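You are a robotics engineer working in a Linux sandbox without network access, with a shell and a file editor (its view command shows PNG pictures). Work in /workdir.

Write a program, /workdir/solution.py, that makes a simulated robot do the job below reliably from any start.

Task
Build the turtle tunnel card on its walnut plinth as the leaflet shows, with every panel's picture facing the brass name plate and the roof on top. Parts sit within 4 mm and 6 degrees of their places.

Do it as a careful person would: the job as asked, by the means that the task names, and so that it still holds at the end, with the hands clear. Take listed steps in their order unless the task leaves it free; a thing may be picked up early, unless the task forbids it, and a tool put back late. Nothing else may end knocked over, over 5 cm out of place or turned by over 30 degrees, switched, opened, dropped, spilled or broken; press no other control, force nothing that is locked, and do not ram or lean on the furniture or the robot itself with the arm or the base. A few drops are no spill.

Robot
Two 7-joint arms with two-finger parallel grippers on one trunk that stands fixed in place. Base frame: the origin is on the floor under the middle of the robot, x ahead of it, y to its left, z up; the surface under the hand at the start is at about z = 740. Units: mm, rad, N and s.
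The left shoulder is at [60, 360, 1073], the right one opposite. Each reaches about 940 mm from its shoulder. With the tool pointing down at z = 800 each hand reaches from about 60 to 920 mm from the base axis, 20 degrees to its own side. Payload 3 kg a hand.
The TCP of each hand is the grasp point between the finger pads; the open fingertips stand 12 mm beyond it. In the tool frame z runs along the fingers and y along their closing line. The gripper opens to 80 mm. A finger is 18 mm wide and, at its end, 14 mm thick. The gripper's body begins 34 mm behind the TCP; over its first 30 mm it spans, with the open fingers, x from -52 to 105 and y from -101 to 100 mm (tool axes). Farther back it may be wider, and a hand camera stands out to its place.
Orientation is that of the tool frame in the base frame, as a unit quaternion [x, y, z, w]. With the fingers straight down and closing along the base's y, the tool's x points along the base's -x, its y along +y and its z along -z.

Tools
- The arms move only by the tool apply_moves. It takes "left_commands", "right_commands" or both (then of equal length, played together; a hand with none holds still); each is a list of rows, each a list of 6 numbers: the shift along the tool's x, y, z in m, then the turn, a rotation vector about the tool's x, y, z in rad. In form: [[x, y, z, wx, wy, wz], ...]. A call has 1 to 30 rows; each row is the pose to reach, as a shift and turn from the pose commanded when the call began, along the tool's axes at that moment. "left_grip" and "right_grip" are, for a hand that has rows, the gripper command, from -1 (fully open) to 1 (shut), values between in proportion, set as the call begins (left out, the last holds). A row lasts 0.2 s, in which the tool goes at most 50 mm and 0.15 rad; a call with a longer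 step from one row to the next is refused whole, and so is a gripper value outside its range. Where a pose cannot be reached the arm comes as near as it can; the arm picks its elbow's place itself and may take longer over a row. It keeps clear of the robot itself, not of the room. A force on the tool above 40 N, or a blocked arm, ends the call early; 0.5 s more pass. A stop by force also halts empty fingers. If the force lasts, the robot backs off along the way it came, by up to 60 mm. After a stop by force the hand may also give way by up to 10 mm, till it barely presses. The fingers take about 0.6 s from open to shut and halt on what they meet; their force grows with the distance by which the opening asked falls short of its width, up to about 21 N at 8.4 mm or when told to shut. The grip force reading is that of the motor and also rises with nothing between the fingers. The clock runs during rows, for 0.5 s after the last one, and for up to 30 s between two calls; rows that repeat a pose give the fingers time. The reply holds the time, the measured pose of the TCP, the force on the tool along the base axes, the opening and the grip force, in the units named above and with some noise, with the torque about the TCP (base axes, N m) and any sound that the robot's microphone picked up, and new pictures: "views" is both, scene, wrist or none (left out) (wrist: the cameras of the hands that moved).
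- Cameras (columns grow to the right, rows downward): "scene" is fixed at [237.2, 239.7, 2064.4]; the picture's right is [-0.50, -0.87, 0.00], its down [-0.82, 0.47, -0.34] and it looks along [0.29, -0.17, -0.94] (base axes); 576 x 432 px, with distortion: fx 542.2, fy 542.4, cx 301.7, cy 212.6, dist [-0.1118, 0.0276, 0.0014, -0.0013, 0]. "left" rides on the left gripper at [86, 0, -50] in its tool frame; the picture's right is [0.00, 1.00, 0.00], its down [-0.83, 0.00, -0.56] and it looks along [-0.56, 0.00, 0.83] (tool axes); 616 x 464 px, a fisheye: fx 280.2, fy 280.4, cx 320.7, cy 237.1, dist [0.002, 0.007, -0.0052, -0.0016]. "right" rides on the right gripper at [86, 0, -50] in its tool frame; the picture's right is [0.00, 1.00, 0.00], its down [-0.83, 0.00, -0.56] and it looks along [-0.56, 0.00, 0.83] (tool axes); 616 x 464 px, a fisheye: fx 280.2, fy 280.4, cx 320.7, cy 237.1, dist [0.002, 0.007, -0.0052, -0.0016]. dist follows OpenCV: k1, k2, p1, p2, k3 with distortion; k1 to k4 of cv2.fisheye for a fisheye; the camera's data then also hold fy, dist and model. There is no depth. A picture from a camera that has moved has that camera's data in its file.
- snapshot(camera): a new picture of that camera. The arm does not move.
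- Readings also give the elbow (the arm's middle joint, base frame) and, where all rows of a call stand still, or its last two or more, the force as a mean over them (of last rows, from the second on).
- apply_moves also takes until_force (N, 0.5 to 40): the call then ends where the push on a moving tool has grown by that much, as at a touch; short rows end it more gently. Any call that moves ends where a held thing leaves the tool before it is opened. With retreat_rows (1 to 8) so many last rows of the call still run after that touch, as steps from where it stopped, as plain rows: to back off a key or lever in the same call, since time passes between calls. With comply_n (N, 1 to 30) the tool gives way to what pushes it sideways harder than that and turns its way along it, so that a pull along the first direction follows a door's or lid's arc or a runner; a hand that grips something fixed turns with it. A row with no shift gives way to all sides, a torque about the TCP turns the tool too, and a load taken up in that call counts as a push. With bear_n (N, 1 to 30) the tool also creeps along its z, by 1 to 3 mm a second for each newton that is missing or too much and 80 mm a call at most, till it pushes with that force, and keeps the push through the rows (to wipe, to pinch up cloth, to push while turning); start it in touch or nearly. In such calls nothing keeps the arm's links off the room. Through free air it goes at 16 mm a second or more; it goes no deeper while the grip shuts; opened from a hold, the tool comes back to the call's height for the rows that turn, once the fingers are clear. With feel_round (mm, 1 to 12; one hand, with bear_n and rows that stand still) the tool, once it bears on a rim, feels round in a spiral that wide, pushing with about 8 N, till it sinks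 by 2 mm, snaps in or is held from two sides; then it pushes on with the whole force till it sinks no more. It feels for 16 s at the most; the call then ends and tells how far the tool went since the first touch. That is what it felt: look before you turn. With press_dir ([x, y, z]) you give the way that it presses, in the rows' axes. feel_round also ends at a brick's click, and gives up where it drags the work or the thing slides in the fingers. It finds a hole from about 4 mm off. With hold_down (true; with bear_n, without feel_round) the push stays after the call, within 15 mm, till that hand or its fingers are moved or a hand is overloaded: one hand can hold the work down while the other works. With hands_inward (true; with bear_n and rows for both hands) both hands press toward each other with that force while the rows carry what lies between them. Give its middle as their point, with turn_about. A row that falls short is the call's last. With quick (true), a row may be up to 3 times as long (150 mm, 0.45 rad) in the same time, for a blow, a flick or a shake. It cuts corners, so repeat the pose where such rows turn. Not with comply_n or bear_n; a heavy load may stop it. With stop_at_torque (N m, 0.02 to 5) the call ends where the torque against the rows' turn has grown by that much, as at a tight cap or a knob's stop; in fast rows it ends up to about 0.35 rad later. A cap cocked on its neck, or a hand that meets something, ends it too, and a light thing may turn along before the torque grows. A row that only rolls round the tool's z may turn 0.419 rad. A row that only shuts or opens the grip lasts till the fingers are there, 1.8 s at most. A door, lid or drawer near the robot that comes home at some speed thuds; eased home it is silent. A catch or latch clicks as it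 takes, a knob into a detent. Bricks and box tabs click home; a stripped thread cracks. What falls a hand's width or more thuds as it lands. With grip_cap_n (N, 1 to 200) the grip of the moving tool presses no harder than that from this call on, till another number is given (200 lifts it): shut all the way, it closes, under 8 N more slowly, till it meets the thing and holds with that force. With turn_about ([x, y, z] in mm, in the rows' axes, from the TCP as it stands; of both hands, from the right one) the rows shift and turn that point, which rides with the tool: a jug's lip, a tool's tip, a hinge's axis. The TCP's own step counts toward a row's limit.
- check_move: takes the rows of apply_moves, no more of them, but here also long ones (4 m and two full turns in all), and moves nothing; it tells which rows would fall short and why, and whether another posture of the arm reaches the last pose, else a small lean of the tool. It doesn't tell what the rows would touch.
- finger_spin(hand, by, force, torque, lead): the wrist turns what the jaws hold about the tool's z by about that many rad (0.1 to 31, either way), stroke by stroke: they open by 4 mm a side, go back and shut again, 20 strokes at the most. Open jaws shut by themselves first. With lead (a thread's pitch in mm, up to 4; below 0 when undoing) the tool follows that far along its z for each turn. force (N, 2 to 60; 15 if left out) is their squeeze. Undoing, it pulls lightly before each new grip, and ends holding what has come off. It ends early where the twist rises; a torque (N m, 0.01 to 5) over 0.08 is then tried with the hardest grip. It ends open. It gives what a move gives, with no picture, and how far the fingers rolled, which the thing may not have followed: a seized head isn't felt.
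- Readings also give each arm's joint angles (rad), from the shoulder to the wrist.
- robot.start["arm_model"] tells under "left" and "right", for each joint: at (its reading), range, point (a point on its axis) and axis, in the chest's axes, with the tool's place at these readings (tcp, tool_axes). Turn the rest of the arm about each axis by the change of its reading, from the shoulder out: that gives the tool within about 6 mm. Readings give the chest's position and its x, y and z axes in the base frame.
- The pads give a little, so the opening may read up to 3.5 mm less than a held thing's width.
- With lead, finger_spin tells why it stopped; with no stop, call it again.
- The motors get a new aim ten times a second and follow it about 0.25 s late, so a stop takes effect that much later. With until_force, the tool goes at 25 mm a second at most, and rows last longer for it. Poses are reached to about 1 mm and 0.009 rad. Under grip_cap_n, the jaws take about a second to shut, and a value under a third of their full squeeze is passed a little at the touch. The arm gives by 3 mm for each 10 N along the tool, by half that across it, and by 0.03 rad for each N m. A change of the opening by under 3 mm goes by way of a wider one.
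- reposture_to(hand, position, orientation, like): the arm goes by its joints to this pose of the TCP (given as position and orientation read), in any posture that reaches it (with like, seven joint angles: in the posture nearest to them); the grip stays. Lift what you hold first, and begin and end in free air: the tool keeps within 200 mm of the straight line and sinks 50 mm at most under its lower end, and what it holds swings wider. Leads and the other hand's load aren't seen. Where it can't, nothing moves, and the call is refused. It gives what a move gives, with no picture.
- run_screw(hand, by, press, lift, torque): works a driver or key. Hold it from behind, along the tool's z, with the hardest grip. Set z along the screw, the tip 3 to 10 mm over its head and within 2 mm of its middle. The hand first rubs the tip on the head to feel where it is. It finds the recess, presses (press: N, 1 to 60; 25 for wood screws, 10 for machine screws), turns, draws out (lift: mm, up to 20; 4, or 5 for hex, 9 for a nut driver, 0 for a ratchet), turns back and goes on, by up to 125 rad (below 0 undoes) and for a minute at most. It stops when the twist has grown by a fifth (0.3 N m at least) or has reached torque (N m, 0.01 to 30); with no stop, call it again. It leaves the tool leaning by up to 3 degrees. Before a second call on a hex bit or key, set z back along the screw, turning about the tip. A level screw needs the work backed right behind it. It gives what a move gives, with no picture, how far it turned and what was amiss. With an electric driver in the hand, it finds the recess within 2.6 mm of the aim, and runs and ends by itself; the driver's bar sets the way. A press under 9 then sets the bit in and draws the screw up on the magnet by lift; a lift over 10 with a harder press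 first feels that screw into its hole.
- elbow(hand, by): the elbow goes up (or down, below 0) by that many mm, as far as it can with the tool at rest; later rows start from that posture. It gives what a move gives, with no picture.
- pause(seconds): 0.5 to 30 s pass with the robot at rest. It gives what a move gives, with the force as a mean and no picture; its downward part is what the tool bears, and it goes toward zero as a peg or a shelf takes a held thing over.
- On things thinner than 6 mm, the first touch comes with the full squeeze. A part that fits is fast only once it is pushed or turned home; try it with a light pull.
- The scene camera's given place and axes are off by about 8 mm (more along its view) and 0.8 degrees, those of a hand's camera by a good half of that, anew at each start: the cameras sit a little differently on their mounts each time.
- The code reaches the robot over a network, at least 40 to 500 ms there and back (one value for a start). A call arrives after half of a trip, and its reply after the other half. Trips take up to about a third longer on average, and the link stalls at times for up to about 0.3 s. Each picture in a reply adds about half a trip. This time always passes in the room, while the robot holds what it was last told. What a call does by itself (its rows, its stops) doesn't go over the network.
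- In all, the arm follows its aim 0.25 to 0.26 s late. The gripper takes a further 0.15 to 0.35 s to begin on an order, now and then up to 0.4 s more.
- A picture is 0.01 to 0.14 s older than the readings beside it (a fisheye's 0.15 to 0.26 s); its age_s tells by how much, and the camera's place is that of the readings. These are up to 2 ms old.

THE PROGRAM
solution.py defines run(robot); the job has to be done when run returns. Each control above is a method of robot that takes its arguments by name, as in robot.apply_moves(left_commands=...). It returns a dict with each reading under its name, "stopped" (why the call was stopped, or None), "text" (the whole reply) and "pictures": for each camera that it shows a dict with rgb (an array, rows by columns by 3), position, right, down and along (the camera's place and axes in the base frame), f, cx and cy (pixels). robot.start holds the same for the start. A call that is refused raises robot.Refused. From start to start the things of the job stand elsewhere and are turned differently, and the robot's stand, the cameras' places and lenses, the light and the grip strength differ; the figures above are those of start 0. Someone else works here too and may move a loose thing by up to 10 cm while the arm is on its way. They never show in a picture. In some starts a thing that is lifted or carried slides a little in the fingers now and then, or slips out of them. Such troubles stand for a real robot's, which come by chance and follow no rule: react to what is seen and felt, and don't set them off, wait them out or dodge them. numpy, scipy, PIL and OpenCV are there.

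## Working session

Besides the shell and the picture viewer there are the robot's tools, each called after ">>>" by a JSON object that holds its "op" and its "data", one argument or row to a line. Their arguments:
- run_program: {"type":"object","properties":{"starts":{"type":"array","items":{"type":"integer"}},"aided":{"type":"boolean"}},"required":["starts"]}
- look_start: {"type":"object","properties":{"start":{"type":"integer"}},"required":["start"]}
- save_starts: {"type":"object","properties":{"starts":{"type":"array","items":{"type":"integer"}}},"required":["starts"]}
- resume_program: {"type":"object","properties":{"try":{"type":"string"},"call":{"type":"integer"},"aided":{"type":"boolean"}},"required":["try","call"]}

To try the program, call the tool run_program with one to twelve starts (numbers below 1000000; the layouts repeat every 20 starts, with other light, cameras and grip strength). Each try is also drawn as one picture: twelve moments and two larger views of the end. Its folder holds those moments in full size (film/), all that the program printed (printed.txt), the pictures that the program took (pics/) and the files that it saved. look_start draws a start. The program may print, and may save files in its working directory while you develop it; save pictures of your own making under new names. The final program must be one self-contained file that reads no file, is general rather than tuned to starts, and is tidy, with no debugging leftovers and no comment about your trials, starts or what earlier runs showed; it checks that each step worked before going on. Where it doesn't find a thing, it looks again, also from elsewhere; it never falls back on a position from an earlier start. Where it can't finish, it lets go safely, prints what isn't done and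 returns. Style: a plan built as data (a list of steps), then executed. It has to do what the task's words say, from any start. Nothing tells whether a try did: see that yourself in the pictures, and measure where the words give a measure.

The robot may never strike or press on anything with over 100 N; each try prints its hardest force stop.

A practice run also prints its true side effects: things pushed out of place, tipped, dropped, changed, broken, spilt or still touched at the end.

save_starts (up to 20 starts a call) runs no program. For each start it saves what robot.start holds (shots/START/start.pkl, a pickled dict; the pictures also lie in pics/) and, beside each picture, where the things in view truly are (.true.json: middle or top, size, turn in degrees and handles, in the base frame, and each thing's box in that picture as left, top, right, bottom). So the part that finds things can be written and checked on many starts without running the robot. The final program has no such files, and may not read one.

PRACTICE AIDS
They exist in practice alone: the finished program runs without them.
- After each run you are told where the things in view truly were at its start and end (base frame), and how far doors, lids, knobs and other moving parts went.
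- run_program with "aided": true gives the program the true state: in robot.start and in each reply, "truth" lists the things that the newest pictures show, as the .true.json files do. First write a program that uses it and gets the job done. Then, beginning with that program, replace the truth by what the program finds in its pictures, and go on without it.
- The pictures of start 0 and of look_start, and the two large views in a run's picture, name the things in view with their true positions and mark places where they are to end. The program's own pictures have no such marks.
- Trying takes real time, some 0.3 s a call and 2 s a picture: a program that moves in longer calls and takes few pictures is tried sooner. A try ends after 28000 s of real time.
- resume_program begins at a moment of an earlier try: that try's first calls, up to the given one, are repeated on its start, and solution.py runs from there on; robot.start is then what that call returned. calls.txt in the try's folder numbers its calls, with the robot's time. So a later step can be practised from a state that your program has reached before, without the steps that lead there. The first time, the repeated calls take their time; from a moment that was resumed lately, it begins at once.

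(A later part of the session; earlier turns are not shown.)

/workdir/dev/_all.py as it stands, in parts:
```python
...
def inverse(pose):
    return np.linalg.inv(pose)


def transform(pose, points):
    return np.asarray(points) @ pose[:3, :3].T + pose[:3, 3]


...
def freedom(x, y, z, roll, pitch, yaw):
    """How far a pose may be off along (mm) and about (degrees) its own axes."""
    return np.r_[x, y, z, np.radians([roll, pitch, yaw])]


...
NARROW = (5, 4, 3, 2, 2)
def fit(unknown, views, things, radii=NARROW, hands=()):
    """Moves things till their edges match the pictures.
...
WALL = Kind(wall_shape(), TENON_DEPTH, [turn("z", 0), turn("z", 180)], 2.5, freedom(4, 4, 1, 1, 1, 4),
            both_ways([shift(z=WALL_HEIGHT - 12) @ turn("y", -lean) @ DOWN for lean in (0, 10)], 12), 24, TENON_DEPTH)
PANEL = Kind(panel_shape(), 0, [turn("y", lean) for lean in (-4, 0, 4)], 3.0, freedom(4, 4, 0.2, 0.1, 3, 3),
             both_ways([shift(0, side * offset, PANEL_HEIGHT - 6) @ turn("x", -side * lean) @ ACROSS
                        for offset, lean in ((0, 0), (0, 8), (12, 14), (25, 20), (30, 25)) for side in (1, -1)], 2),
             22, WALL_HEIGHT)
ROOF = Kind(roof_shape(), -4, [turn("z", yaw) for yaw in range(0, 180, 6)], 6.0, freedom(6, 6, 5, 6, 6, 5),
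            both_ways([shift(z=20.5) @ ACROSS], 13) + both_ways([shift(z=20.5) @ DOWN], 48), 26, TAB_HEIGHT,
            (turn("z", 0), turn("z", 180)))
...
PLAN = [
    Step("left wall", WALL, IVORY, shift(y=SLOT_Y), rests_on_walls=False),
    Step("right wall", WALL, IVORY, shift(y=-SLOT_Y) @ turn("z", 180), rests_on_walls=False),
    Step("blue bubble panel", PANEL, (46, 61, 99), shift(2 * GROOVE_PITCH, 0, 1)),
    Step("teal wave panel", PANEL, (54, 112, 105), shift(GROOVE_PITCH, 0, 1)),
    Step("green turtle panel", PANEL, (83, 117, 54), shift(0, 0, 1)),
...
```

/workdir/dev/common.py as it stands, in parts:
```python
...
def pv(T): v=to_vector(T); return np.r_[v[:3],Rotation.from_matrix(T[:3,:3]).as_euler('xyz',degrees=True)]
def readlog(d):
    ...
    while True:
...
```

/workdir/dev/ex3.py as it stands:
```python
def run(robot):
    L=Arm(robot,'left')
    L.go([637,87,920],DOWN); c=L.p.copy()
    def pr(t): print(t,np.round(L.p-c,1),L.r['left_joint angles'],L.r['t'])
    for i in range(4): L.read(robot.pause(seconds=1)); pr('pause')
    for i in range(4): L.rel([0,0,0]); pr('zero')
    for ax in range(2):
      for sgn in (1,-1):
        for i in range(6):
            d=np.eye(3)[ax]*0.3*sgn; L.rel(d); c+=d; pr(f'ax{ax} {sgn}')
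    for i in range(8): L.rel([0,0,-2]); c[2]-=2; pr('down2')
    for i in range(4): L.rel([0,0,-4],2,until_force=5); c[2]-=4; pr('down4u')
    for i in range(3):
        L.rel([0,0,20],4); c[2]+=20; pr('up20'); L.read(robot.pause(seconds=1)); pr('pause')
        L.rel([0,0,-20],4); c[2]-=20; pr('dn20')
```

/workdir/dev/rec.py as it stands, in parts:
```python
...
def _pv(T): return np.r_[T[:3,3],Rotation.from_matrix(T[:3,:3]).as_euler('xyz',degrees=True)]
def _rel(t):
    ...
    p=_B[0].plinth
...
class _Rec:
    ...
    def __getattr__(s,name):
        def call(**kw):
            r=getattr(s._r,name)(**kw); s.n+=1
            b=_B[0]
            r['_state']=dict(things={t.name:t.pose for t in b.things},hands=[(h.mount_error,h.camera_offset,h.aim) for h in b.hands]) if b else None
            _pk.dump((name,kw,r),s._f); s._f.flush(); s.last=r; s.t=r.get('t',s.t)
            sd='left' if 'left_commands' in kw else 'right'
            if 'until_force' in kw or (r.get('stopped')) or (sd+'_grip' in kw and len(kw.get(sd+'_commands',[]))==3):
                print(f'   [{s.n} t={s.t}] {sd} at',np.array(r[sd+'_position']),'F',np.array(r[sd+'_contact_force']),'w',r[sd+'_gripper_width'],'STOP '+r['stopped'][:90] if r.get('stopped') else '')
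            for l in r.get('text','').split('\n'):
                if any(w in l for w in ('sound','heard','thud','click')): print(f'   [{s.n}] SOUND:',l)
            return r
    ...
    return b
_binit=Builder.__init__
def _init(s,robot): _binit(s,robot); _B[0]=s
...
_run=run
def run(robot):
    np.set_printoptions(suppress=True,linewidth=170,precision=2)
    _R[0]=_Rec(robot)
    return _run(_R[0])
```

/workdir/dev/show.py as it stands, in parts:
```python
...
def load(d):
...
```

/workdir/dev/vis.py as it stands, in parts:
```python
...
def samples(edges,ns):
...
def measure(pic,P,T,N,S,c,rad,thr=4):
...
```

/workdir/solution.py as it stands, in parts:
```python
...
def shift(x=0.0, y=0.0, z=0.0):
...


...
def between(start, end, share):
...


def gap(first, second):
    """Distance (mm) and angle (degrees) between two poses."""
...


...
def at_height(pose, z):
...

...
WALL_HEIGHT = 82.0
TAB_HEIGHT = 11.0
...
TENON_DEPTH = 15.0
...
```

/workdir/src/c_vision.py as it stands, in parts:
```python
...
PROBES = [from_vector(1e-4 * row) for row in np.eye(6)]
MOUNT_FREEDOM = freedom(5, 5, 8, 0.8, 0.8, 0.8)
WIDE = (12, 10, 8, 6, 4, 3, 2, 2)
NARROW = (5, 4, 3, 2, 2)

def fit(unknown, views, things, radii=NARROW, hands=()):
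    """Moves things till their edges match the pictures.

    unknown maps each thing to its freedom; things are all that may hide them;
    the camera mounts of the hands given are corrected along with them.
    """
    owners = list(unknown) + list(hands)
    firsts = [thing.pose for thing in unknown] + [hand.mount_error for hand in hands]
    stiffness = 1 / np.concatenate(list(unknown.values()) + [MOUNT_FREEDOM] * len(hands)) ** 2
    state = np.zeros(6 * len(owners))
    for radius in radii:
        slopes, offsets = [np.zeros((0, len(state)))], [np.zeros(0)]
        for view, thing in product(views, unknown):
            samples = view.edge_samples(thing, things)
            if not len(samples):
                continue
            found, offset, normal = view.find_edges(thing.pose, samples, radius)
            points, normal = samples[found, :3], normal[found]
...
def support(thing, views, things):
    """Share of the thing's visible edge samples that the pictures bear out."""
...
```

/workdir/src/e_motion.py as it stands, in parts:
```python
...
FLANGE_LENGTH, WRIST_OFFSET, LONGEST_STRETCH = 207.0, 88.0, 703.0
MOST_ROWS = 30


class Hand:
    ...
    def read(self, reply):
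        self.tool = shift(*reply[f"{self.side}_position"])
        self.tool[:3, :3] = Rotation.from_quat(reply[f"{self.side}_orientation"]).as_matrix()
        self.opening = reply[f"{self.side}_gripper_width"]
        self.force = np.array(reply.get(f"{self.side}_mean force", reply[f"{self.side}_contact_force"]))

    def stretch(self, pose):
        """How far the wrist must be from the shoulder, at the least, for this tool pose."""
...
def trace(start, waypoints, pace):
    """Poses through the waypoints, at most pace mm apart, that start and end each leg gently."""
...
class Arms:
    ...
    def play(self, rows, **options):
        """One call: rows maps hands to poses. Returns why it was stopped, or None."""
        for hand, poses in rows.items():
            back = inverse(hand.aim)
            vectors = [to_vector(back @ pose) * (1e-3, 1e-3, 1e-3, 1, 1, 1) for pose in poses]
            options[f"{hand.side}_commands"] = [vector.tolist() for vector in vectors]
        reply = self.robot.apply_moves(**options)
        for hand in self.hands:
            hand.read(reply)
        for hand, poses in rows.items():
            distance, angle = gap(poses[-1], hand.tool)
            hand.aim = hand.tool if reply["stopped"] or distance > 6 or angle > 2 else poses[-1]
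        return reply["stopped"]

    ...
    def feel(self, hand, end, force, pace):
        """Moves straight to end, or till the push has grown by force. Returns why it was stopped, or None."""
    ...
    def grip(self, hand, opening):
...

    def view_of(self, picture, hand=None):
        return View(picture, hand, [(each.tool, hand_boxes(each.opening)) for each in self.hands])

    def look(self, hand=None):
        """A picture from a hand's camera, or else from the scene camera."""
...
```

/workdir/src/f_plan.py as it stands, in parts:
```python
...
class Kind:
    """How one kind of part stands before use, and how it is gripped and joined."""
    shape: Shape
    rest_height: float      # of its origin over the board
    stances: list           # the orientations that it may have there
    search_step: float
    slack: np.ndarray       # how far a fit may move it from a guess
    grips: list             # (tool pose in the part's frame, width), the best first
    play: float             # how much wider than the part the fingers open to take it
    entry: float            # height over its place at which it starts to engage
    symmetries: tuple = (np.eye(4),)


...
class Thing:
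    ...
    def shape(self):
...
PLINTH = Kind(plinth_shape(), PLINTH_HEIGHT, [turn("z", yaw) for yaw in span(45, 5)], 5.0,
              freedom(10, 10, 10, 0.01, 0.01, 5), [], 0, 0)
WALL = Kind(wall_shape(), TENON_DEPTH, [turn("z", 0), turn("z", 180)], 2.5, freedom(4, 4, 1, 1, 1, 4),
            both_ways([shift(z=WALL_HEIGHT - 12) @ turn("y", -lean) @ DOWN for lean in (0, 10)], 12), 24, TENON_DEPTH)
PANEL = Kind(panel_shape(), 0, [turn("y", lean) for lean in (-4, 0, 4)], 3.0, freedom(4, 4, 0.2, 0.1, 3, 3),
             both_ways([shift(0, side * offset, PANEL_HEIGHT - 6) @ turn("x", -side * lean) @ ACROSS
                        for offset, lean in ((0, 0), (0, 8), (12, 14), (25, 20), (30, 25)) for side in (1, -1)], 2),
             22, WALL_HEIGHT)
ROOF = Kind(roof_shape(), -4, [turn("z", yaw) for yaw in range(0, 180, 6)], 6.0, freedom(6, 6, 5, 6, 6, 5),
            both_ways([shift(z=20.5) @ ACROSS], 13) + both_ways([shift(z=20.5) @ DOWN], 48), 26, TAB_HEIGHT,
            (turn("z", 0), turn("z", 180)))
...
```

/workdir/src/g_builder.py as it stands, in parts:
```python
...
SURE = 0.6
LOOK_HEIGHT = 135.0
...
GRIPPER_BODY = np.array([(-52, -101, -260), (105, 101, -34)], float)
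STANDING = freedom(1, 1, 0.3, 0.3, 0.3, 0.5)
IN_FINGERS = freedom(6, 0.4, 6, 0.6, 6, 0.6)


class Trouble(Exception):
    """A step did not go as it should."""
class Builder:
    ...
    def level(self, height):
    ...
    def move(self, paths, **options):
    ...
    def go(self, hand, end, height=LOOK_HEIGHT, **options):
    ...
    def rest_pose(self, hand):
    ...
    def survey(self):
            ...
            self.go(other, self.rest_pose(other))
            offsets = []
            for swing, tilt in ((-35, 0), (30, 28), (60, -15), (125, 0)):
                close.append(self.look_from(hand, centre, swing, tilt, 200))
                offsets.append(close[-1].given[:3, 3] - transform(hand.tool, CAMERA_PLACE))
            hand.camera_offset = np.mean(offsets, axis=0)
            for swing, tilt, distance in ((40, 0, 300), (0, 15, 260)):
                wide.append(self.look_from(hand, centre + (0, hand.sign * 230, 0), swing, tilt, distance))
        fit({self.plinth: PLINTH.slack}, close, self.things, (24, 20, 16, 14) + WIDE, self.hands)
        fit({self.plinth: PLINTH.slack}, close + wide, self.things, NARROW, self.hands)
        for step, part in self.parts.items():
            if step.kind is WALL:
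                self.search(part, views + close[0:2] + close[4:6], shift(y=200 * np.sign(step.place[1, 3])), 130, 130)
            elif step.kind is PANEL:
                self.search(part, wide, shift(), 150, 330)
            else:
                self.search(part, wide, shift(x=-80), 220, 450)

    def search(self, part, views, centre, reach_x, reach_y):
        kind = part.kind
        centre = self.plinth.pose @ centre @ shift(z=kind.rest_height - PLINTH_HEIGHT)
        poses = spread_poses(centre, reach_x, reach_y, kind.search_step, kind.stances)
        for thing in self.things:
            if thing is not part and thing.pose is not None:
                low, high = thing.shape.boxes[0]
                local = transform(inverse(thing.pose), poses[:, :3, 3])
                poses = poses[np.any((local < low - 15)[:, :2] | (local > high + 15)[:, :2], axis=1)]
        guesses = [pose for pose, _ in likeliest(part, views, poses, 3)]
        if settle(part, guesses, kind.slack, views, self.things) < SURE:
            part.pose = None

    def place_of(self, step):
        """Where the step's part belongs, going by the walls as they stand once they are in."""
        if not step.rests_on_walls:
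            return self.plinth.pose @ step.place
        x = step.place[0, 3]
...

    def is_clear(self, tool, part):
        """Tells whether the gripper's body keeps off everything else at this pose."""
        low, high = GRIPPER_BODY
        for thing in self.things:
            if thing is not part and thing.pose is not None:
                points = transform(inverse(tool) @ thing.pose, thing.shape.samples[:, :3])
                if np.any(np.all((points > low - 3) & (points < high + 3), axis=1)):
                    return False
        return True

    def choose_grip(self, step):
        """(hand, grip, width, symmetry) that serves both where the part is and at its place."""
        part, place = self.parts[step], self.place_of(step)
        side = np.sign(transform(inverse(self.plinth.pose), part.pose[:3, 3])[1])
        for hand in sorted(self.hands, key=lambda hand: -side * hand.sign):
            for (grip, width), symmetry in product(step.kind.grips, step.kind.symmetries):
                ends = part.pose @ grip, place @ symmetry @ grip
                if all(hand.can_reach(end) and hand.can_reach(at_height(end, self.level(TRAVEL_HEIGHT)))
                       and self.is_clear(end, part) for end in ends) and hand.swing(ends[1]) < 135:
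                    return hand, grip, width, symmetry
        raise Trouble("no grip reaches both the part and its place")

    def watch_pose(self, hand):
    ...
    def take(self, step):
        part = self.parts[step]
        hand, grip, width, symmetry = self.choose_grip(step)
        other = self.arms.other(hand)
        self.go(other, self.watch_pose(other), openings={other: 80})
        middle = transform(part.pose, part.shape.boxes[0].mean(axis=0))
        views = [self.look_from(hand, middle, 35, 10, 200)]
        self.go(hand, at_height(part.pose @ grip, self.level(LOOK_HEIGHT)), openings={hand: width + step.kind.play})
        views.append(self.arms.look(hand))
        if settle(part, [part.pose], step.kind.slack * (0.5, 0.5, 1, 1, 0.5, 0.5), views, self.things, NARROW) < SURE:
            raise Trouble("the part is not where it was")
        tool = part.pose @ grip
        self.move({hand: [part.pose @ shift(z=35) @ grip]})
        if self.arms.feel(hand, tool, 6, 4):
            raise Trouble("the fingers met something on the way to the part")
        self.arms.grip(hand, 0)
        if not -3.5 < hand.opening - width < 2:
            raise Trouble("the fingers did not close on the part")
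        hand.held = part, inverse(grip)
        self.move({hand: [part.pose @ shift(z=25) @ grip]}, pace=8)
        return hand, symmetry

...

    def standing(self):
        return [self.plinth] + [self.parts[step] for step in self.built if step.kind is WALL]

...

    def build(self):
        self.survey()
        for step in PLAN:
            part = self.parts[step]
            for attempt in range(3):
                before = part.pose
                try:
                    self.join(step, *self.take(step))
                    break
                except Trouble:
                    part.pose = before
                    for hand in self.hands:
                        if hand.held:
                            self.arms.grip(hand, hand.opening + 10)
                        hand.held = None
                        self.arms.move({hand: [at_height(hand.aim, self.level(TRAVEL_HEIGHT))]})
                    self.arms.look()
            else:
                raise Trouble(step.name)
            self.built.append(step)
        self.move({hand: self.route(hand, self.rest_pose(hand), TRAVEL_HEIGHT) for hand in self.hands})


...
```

```bash
cd /workdir/dev; cat > t8.py <<'E'
from show import *
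import copy
def tr(v,name): return [t for t in v.truth if name in t['name']]
E=[]
for d in sys.argv[1:]:
    log,arms,vs,things=load(d)
    for i in sorted(vs):
        if i+1 in vs and i>30 and vs[i].hand and vs[i+1].hand:
            th=things(i+2); views=[vs[i],vs[i+1]]; pl=th[0]
            held=[t for t in th[1:] if t.pose is not None and abs((inverse(pl.pose)@t.pose)[1,3])<70 and (inverse(pl.pose)@t.pose)[2,3]>[14,60,92][(t.kind is PANEL)+2*(t.kind is ROOF)]]
            if not held: continue
            part=held[0]; step=[s for s in PLAN if s.name==part.name][0]
            T_=vs[i+1].truth+vs[i].truth
            nm='side wall' if part.kind is WALL else part.name
            c=transform(part.pose,(0,0,{WALL:39,PANEL:40,ROOF:13.5}[part.kind]))
            t=[t for t in T_ if nm in t['name']]
            if not t: continue
            t=min(t,key=lambda t:np.linalg.norm(t['centre']-c))
            tp=[t for t in T_ if 'plinth' in t['name']]
            if not tp: continue
            true=np.array(t['centre'])-(np.array([t for t in log[0][2]['truth']+T_ if 'board' in t['name']][0]['centre'])*[1,1,0]+[10,0,774])
            cc=lambda: transform(inverse(pl.pose)@part.pose,(0,0,{WALL:39,PANEL:40,ROOF:13.5}[part.kind]))
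            e0=cc()-true
            standing=[pl]+[w for w,s in zip(th[1:3],PLAN) if w is not part and abs((inverse(pl.pose)@w.pose)[1,3])<70]
            for w,s in zip(th[1:3],PLAN):
                if w in standing: w.pose=pl.pose@s.place
            m=[h.mount_error for h in arms.hands]
            import common; common.MOUNT_FREEDOM=freedom(.7,.7,1,.2,.2,.2)
            unk={w:freedom(.7,.4,.1,.2,.1,.4) for w in standing}; unk[pl]=freedom(1,1,.01,.01,.01,.5)
            unk[part]={WALL:freedom(6,1,6,.6,6,.6),PANEL:freedom(1,6,6,6,.6,.6),ROOF:freedom(1,6,6,6,.6,.6)}[part.kind]
            fit(unk,views,th,NARROW[1:],arms.hands)
            e1=cc()-true
            print(d,i,part.name[:10].ljust(10),e0,e1,[pv(inverse(a)@h.mount_error) for a,h in zip(m,arms.hands)][0]); E.append(np.r_[e0,e1])
            for h,a in zip(arms.hands,m): h.mount_error=a
print(np.mean(E,0),np.std(E,0))
E
python3 t8.py 009_start0 009_start1 009_start3 009_start13 009_start15
```

```text
009_start0 40 left wall  [-0.26 -0.53  0.64] [-0.25 -0.63  1.06] [ 0.05  0.51 -0.36  0.18  0.07  0.09]
009_start0 43 left wall  [-0.18  0.12  0.12] [-0.18  0.14  0.67] [ 0.19  0.6  -0.5   0.23  0.05  0.1 ]
009_start0 64 right wall [-0.71  0.07  0.21] [-0.65  0.06  0.29] [ 0.29 -0.12 -0.93 -0.03 -0.04 -0.06]
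009_start0 67 right wall [-0.1  -0.89 -0.2 ] [-0.18 -0.91  0.31] [ 0.39  0.13 -1.14  0.04 -0.05 -0.08]
009_start0 88 blue bubbl [-0.22  0.36 -0.87] [ 0.33  0.31 -0.65] [ 0.51  0.    0.27  0.04 -0.19 -0.05]
009_start0 91 blue bubbl [ 0.09  0.78 -0.29] [ 0.57  0.1  -0.14] [ 0.5   0.26  0.55  0.09 -0.21 -0.07]
009_start0 112 teal wave  [-0.88 -1.12 -0.98] [-0.33 -1.32 -0.99] [ 0.26 -0.04 -0.28  0.04 -0.08  0.01]
009_start0 115 teal wave  [-0.4  -1.01 -0.31] [ 0.03 -0.97 -0.37] [ 0.44 -0.32 -0.4  -0.03 -0.08  0.01]
009_start0 136 green turt [-0.    0.4  -0.89] [ 0.51  0.34 -0.82] [ 0.42 -0.06  0.45  0.04 -0.21 -0.04]
009_start0 139 green turt [ 0.18  0.58 -0.97] [ 0.58  0.27 -0.87] [ 0.45  0.13  0.53  0.07 -0.23 -0.01]
009_start0 160 pink coral [-0.74  0.44 -1.06] [-0.15  0.4  -1.  ] [ 0.45  0.13  0.35  0.07 -0.19 -0.08]
009_start0 163 pink coral [-0.54  0.45 -0.52] [-0.14  0.22 -0.49] [ 0.38  0.21  0.4   0.13 -0.2  -0.02]
009_start0 184 cream wind [-0.66  1.04 -0.98] [-0.31  0.22 -1.13] [-0.03  0.51  0.41  0.16 -0.15 -0.03]
009_start0 187 cream wind [-1.38  0.11 -1.28] [-0.91 -0.32 -1.02] [ 0.1   0.29 -0.5   0.07 -0.09 -0.03]
009_start0 208 roof       [-1.16 -0.45 -0.81] [-1.21 -0.08 -0.87] [-0.16  0.19  0.23  0.08 -0.    0.13]
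009_start0 211 roof       [-0.36 -0.74  0.29] [-0.47 -0.47  0.34] [-0.03  0.19  0.04  0.06 -0.03  0.1 ]
009_start1 40 left wall  [-0.16  0.35  0.07] [-0.44  0.26  0.59] [ 0.05  0.52 -0.34  0.14  0.06  0.06]
009_start1 43 left wall  [0.3  0.23 0.53] [-0.37  0.03  1.18] [ 0.06  0.65 -0.3   0.17  0.1   0.04]
009_start1 64 right wall [-0.76  0.05 -0.07] [-0.32  0.39 -0.12] [ 0.54 -0.3  -1.25 -0.06 -0.01 -0.11]
009_start1 67 right wall [-0.06 -0.24  0.73] [0.43 0.08 0.61] [ 0.54 -0.37 -0.78 -0.05 -0.02 -0.06]
009_start1 88 blue bubbl [-1.01  0.3  -0.86] [-0.12  0.83 -0.35] [ 0.97 -0.11 -0.01 -0.01 -0.22 -0.13]
009_start1 91 blue bubbl [-0.48  0.47 -1.21] [ 0.35  1.1  -0.97] [ 0.86 -0.22  0.25 -0.06 -0.21 -0.2 ]
009_start1 112 teal wave  [-0.27 -0.94 -0.2 ] [ 0.27 -0.56 -0.24] [ 0.67 -0.48 -0.75 -0.03 -0.05 -0.07]
009_start1 115 teal wave  [-0.15 -0.94 -0.59] [ 0.4  -0.36 -0.56] [ 0.7  -0.42 -0.85 -0.04 -0.08 -0.13]
009_start1 136 green turt [-1.01 -0.21 -0.68] [-0.25  0.01 -0.12] [ 0.77 -0.27 -0.04 -0.06 -0.24 -0.09]
009_start1 139 green turt [-1.28  0.21 -1.3 ] [-0.59  0.43 -0.99] [ 0.74 -0.04  0.17 -0.03 -0.27 -0.04]
009_start1 160 pink coral [-0.41  0.62 -1.12] [ 0.45  1.04 -0.57] [ 0.72 -0.39  0.55 -0.06 -0.24 -0.18]
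009_start1 163 pink coral [-0.77  1.47 -0.76] [-0.13  1.44 -0.56] [ 0.7  -0.11  0.6   0.   -0.29 -0.1 ]
009_start3 40 left wall  [-0.27 -0.36  0.26] [-0.09 -0.32  0.65] [ 0.12  0.58 -0.48  0.21  0.07  0.03]
009_start3 43 left wall  [-0.38  0.28  0.93] [-0.19  0.4   1.36] [ 0.08  0.56 -0.58  0.23  0.09  0.03]
009_start3 64 right wall [-0.25 -0.39 -0.42] [-0.23 -0.25 -0.04] [ 0.14  0.04 -0.78  0.03 -0.05 -0.09]
009_start3 67 right wall [ 0.4  -0.15 -1.01] [ 0.04 -0.11 -0.15] [ 0.08  0.21 -1.21  0.04 -0.07 -0.06]
009_start3 88 blue bubbl [ 0.24  0.25 -0.8 ] [ 0.62  0.35 -0.55] [ 0.42  0.18  0.6   0.09 -0.17 -0.09]
009_start3 91 blue bubbl [-0.21  1.47 -0.83] [ 0.02  0.95 -0.77] [ 0.27  0.37  0.87  0.15 -0.17 -0.05]
009_start3 112 teal wave  [-0.03  0.71 -0.49] [ 0.73 -0.14 -0.63] [ 0.01  0.59  0.09  0.19 -0.13 -0.  ]
009_start3 115 teal wave  [-0.17  0.71 -0.59] [ 0.77  0.03 -0.56] [ 0.1   0.52 -0.21  0.14 -0.14  0.01]
009_start13 40 left wall  [-0.33 -0.77  1.31] [-0.21 -0.73  1.38] [ 0.31  0.19 -0.14  0.1  -0.05  0.07]
009_start13 43 left wall  [-0.65 -0.51  1.45] [-0.6  -0.51  1.58] [ 0.19  0.2  -0.17  0.09 -0.01  0.07]
009_start13 64 right wall [-0.01 -0.68 -0.47] [ 0.23 -0.54 -0.49] [ 0.75 -0.72 -0.55 -0.11 -0.1  -0.12]
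009_start13 67 right wall [-0.73 -0.76 -0.4 ] [-0.49 -0.49 -0.45] [ 0.79 -0.73 -0.67 -0.12 -0.07 -0.1 ]
009_start15 40 left wall  [-0.77 -0.76  0.6 ] [-0.58 -0.8   0.6 ] [ 0.02  0.19 -0.8  -0.01  0.11  0.11]
009_start15 43 left wall  [-0.73 -0.59  0.11] [-0.58 -0.67  0.22] [ 0.08  0.12 -0.26  0.05  0.03  0.1 ]
009_start15 64 right wall [-0.37 -0.38  0.8 ] [-0.34 -0.23  0.83] [-0.11 -0.46 -0.26 -0.12  0.    0.06]
009_start15 67 right wall [ 0.15 -0.82  0.53] [ 0.18 -0.7   0.62] [-0.01 -0.47 -0.53 -0.15 -0.    0.08]
[-0.4  -0.04 -0.28 -0.09 -0.04 -0.09] [0.42 0.66 0.71 0.45 0.58 0.74]
```

```bash
cd /workdir/dev; python3 -c "
from common import *
for d,rng,sd in (('009_start1',range(144,166),'left'),('009_start0',range(144,178),'left'),('009_start0',range(196,223),'right'),('009_start13',range(0,90),'right')):
    log=readlog(d); print(d)
    for i in rng:
        n,kw,r=log[i]
        if sd+'_commands' in kw and 'until_force' not in kw and len(kw[sd+'_commands'])>5: print(i,np.array(r[sd+'_position']).round(),np.array(r[sd+'_joint angles']),np.array(r[sd+'_elbow']).round())
"
```

```text
009_start1
146 [637.  79. 879.] [-0.31  0.75  0.87  1.82 -0.7   0.92 -0.69] [ 321.  379. 1270.]
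151 [502. 337. 909.] [-1.13 -0.15  1.23  2.66  0.55  0.44 -1.  ] [ 122.  312. 1391.]
153 [536. 311. 909.] [-1.17  0.13  1.24  2.53 -0.28  0.49 -1.26] [ 159.  392. 1383.]
158 [536. 312. 849.] [-0.85  0.34  0.87  2.48 -0.65  0.44 -1.  ] [ 211.  435. 1352.]
159 [619.  78. 960.] [-1.81 -0.58  2.16  1.86  0.56  1.02 -1.45] [ 178.  170. 1312.]
009_start0
146 [637.  30. 878.] [-0.27  0.88  0.95  1.7  -0.82  1.02 -0.59] [ 340.  369. 1241.]
151 [500. 288. 909.] [-1.62  0.29  1.67  2.65 -0.5   0.42 -0.13] [ 135.  449. 1379.]
153 [536. 262. 908.] [-1.24  0.42  1.39  2.46 -0.77  0.64 -0.81] [ 184.  468. 1357.]
158 [536. 262. 848.] [-0.96  0.52  1.07  2.42 -0.91  0.58 -0.73] [ 230.  476. 1329.]
159 [619.  31. 961.] [-0.33  0.7   1.04  1.75 -0.68  1.1  -0.63] [ 308.  371. 1284.]
170 [619.  30. 877.] [-0.27  0.81  0.93  1.78 -0.78  0.96 -0.58] [ 330.  365. 1254.]
174 [541. 110. 944.] [-0.41  0.21  0.73  2.58 -0.57 -0.24  0.17] [ 199.  358. 1370.]
009_start0
199 [ 480. -296.  908.] [-0.91 -0.21  1.13  2.71  0.64  0.44 -0.95] [  98. -289. 1389.]
201 [ 519. -270.  909.] [-1.08  0.11  1.25  2.51 -0.19  0.6  -1.05] [ 158. -381. 1383.]
206 [ 519. -270.  796.] [-0.62  0.47  0.7   2.44 -0.77  0.45 -0.64] [ 253. -431. 1327.]
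207 [638.  30. 918.] [-0.06  0.83  0.85  1.55 -0.67  1.08 -0.62] [ 331. -314. 1245.]
218 [638.  31. 908.] [-0.04  0.83  0.83  1.54 -0.67  1.07 -0.62] [ 336. -310. 1244.]
222 [ 480. -340. 1018.] [-0.73 -0.43  0.76  2.54  0.37  0.95 -0.24] [  40. -266. 1385.]
009_start13
1 [ 540. -229. 1051.] [ 0.22 -0.13  0.05  2.27  0.01  1.    0.26] [ 100. -350. 1400.]
18 [612. 143. 912.] [ 0.62  0.8   0.17  1.29 -0.14  1.06  1.42] [ 284. -184. 1234.]
20 [567.  88. 913.] [ 0.53  0.47  0.16  2.02 -0.65  0.22  0.74] [ 239. -241. 1318.]
22 [609. 107. 912.] [ 0.49  0.95  0.41  1.04 -0.4   1.48 -0.17] [ 308. -188. 1195.]
24 [650. 106. 914.] [ 0.27  0.92  0.61  1.22 -0.52  1.16 -1.28] [ 331. -237. 1212.]
26 [ 570. -156.  977.] [-0.13  0.13  0.52  2.18 -0.09  0.84 -0.26] [ 178. -335. 1380.]
28 [ 533. -103.  921.] [ 0.08  0.15  0.41  2.4  -0.45  0.41  0.87] [ 179. -319. 1373.]
30 [542.  50. 944.] [ 0.37  0.35  0.18  2.16 -1.25 -0.05  1.09] [ 226. -282. 1341.]
55 [635. -20. 917.] [-0.11  0.59  0.69  1.86 -0.53  0.7   0.25] [ 292. -331. 1299.]
57 [671.   6. 909.] [ 0.13  0.75  0.53  1.49 -0.42  1.01  0.77] [ 318. -284. 1259.]
62 [672.   6. 862.] [ 0.14  0.83  0.51  1.49 -0.47  0.94  0.8 ] [ 336. -279. 1236.]
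63 [638.  74. 888.] [ 0.24  0.82  0.53  1.43 -0.45  1.01  0.87] [ 324. -253. 1239.]
76 [634. -21. 917.] [-0.08  0.57  0.66  1.87 -0.51  0.68  0.24] [ 287. -325. 1301.]
78 [672.   5. 909.] [ 0.15  0.75  0.5   1.49 -0.4   1.01  0.75] [ 317. -281. 1258.]
84 [634. -20. 916.] [-0.07  0.57  0.65  1.87 -0.5   0.68  0.24] [ 289. -323. 1303.]
86 [671.   6. 909.] [ 0.16  0.74  0.49  1.49 -0.39  1.    0.75] [ 320. -280. 1258.]
```

```bash
cd /workdir && python3 - <<'E'
p='src/c_vision.py'; s=open(p).read()
s=s.replace('''MOUNT_FREEDOM = freedom(5, 5, 8, 0.8, 0.8, 0.8)
''','')
s=s.replace('''def fit(unknown, views, things, radii=NARROW, hands=()):
    """Moves things till their edges match the pictures.

    unknown maps each thing to its freedom; things are all that may hide them;
    the camera mounts of the hands given are corrected along with them.
    """
    owners = list(unknown) + list(hands)
    firsts = [thing.pose for thing in unknown] + [hand.mount_error for hand in hands]
    stiffness = 1 / np.concatenate(list(unknown.values()) + [MOUNT_FREEDOM] * len(hands)) ** 2
''','''def fit(unknown, views, things, radii=NARROW, mounts=None):
    """Moves things till their edges match the pictures.

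    unknown maps each thing to its freedom; things are all that may hide them;
    mounts maps hands to the freedom of their cameras, which are corrected along with them.
    """
    hands = mounts or {}
    owners = list(unknown) + list(hands)
    firsts = [thing.pose for thing in unknown] + [hand.mount_error for hand in hands]
    stiffness = 1 / np.concatenate([*unknown.values(), *hands.values()]) ** 2
''')
open(p,'w').write(s)

p='src/e_motion.py'; s=open(p).read()
s=s.replace('''        self.force = np.array(reply.get(f"{self.side}_mean force", reply[f"{self.side}_contact_force"]))
''','''        self.force = np.array(reply.get(f"{self.side}_mean force", reply[f"{self.side}_contact_force"]))
        self.joints = reply[f"{self.side}_joint angles"]
''')
s=s.replace('''        for hand, poses in rows.items():
            distance, angle = gap(poses[-1], hand.tool)
            hand.aim = hand.tool if reply["stopped"] or distance > 6 or angle > 2 else poses[-1]
        return reply["stopped"]
''','''        stopped = reply["stopped"]
        for hand, poses in rows.items():
            distance, angle = gap(poses[-1], hand.tool)
            if not stopped and (distance > 6 or angle > 2):
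                stopped = f"the {hand.side} hand fell short of its aim"
        for hand, poses in rows.items():
            hand.aim = hand.tool if stopped else poses[-1]
        return stopped
''')
s=s.replace('''    def view_of(''','''    def straighten(self, hand):
        """Takes the twist out of the upper arm, which would make the elbow swing inward."""
        quaternion = Rotation.from_matrix(hand.aim[:3, :3]).as_quat()
        reply = self.robot.reposture_to(hand=hand.side, position=hand.aim[:3, 3].tolist(),
                                        orientation=quaternion.tolist(), like=PLAIN_POSTURE)
        hand.read(reply)
        hand.aim = hand.tool

    def view_of(''')
s=s.replace("MOST_ROWS = 30\n","MOST_ROWS = 30\nPLAIN_POSTURE = [0.0, -0.3, 0.0, 2.5, 0.0, 1.0, 0.0]\n")
open(p,'w').write(s)

p='src/f_plan.py'; s=open(p).read()
s=s.replace("PANEL_HEIGHT - 6)","PANEL_HEIGHT - 4.5)")
open(p,'w').write(s)

p='src/g_builder.py'; s=open(p).read()
s=s.replace('''STANDING = freedom(1, 1, 0.3, 0.3, 0.3, 0.5)
IN_FINGERS = freedom(6, 0.4, 6, 0.6, 6, 0.6)
''','''ON_BOARD = freedom(1.5, 1.5, 0.01, 0.01, 0.01, 1)
IN_SLOT = freedom(0.7, 0.4, 0.1, 0.2, 0.1, 0.4)
IN_FINGERS = freedom(6, 1, 6, 0.6, 6, 0.6)
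UNKNOWN_MOUNT = freedom(5, 5, 8, 0.8, 0.8, 0.8)
KNOWN_MOUNT = freedom(0.7, 0.7, 1, 0.2, 0.2, 0.2)
''')
s=s.replace('''        fit({self.plinth: PLINTH.slack}, close, self.things, (24, 20, 16, 14) + WIDE, self.hands)
        fit({self.plinth: PLINTH.slack}, close + wide, self.things, NARROW, self.hands)
''','''        mounts = dict.fromkeys(self.hands, UNKNOWN_MOUNT)
        fit({self.plinth: PLINTH.slack}, close, self.things, (24, 20, 16, 14) + WIDE, mounts)
        fit({self.plinth: PLINTH.slack}, close + wide, self.things, NARROW, mounts)
''')
a=s.index("    def standing(self)"); b=s.index("    def build(self)")
s=s[:a]+'''    def measure(self, part, loose, radii):
        """Looks with both hands at the part and the card together. Returns how sure the part's pose is."""
        views = [self.arms.look(hand) for hand in self.hands]
        unknown = {self.plinth: ON_BOARD, part: loose}
        for step in self.built:
            if step.kind is WALL:
                self.parts[step].pose = self.plinth.pose @ step.place
                unknown[self.parts[step]] = IN_SLOT
        mounts = [hand.mount_error for hand in self.hands]
        fit(unknown, views, self.things, radii, dict.fromkeys(self.hands, KNOWN_MOUNT))
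        backing = support(part, views, self.things)
        for hand, mount in zip(self.hands, mounts):
            hand.mount_error = mount
        return backing

    def measure_held(self, hand, radii):
        part, hold = hand.held
        part.pose = hand.tool @ hold
        axes = np.abs(hold[:3, :3].T)
        if self.measure(part, np.r_[axes @ IN_FINGERS[:3], axes @ IN_FINGERS[3:]], radii) < SURE:
            raise Trouble("the part is not in the fingers as it was taken")
        hand.held = part, inverse(hand.tool) @ part.pose

    def carry(self, hand, end):
        """Brings the held part to end, rising on the way as late as the things around allow."""
        part, hold = hand.held
        start = hand.aim
        for share in (0.45, 0.3, 0.15, 0):
            top = at_height(between(start, end, share), end[2, 3])
            poses = trace(start, [top], 10)
            if all(self.is_clear(pose @ hold, part.shape.boxes, part, 12) and self.is_clear(pose, [GRIPPER_BODY], part, 12)
                   for pose in poses[2:]):
                break
        self.move({hand: [top, end]}, pace=30)

    def join(self, step, hand, symmetry):
        def tool_over(height, aside=(0, 0)):
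            return self.place_of(step) @ shift(*aside, height) @ symmetry @ inverse(hand.held[1])

        entry = step.kind.entry
        self.carry(hand, tool_over(step.kind.hover))
        self.measure_held(hand, WIDE)
        for aside in ((0, 0), (0, 0), (0.5, 0.5), (-0.5, -0.5), (0.5, -0.5), (-0.5, 0.5), (0, 0)):
            self.move({hand: [tool_over(entry + 4)]}, pace=10)
            self.measure_held(hand, NARROW)
            self.move({hand: [tool_over(entry + 3, aside)]})
            for height, force, pace in ((entry - 7, 12, 1.5), (min(entry - 8, 8), 8, 5), (-2, 4, 1.5)):
                if self.arms.feel(hand, tool_over(height), force, pace):
                    break
            if abs(hand.opening - self.width) > 1.2:
                raise Trouble("the part has left the fingers")
            if (hand.tool[2, 3] - tool_over(0)[2, 3]) < 3:
                break
        else:
            raise Trouble("the part does not go in")
        part = hand.held[0]
        part.pose = self.place_of(step) @ symmetry
        self.arms.grip(hand, self.width + 3.6)
        hand.held = None
        self.move({hand: [shift(z=30) @ hand.aim]}, pace=8)
        self.move({hand: [at_height(hand.aim, self.level(LOOK_HEIGHT + 20))]}, openings={hand: 40})
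        backing = self.measure(part, freedom(1, 1, 1, 1, 1, 1), NARROW)
        distance, angle = gap(part.pose, self.plinth.pose @ step.place @ symmetry)
        if backing < SURE or distance > 3 or angle > 4:
            raise Trouble("the part is not in its place")

'''+s[b:]
a=s.index("    def is_clear("); b=s.index("    def choose_grip(")
s=s[:a]+'''    def is_clear(self, pose, boxes, part, margin=3):
        """Tells whether boxes at this pose keep off all things but the part."""
        for thing in self.things:
            if thing is not part and thing.pose is not None:
                points = transform(inverse(pose) @ thing.pose, thing.shape.samples[:, :3])
                if any(np.all((points > low - margin) & (points < high + margin), axis=1).any() for low, high in boxes):
                    return False
        return True

'''+s[b:]
s=s.replace("self.is_clear(end, part)","self.is_clear(end, [GRIPPER_BODY], part)")
s=s.replace('''        self.go(other, self.watch_pose(other), openings={other: 80})
''','''        if abs(hand.joints[2]) > 0.9 or hand.held:
            self.go(hand, self.rest_pose(hand))
            self.arms.straighten(hand)
        self.go(other, self.watch_pose(other), openings={other: 80})
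''')
s=s.replace("        hand.held = part, inverse(grip)\n","        hand.held = part, inverse(grip)\n        self.width = hand.opening\n")
s=s.replace('''            else:
                raise Trouble(step.name)
''','''            else:
                part.pose = None
                if step.kind is WALL:
                    raise Trouble(step.name)
                continue
''').replace("range(3):\n                before","range(2):\n                before")
open(p,'w').write(s)
p='src/f_plan.py'; s=open(p).read()
s=s.replace('''    symmetries: tuple''','''    hover: float            # height over its place at which it clears the card
    symmetries: tuple''')
s=s.replace("[], 0, 0)","[], 0, 0, 0)").replace("24, TENON_DEPTH)","24, TENON_DEPTH, 40)").replace("22, WALL_HEIGHT)","22, WALL_HEIGHT - 1, 108)").replace("26, TAB_HEIGHT,","26, TAB_HEIGHT, 35,")
open(p,'w').write(s)
p='dev/rec.py'; s=open(p).read()
s=s.replace("_binit=Builder","""_meas=Builder.measure
def _m(s,part,*a,**k):
    p0=part.pose; b=_meas(s,part,*a,**k)
    print(f'   [{_R[0].n}] measure {part.name[:10]:10s}',_rel(part),f'sup {b:.2f}','moved',np.array(gap(p0,part.pose)),'plinth',_pv(s.plinth.pose)[[0,1,5]]); return b
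Builder.measure=_m
_binit=Builder""")
s=s.replace("""                if any(w in l for w in ('sound','heard','thud','click')): print(f'   [{s.n}] SOUND:',l)""","""                if any(w in l for w in ('sound','heard','thud','click','out of reach')): print(f'   [{s.n}] NOTE:',l[:200])""")
s=s.replace("""    return _run(_R[0])""","""    import sys,io
    class Tee(io.StringIO):
        pass
    out=sys.stdout; f=open('trace.txt','w'); sys.stdout=f
    try: _run(_R[0])
    finally:
        sys.stdout=out; f.close()
        for l in open('trace.txt'):
            if 'TROUBLE' in l or not l.startswith(('   ','==')): print(l.strip()[:110])""")
open(p,'w').write(s)
E
cat src/*.py dev/rec.py > solution.py; python3 -c "import solution"
```

```text
(no output)
```

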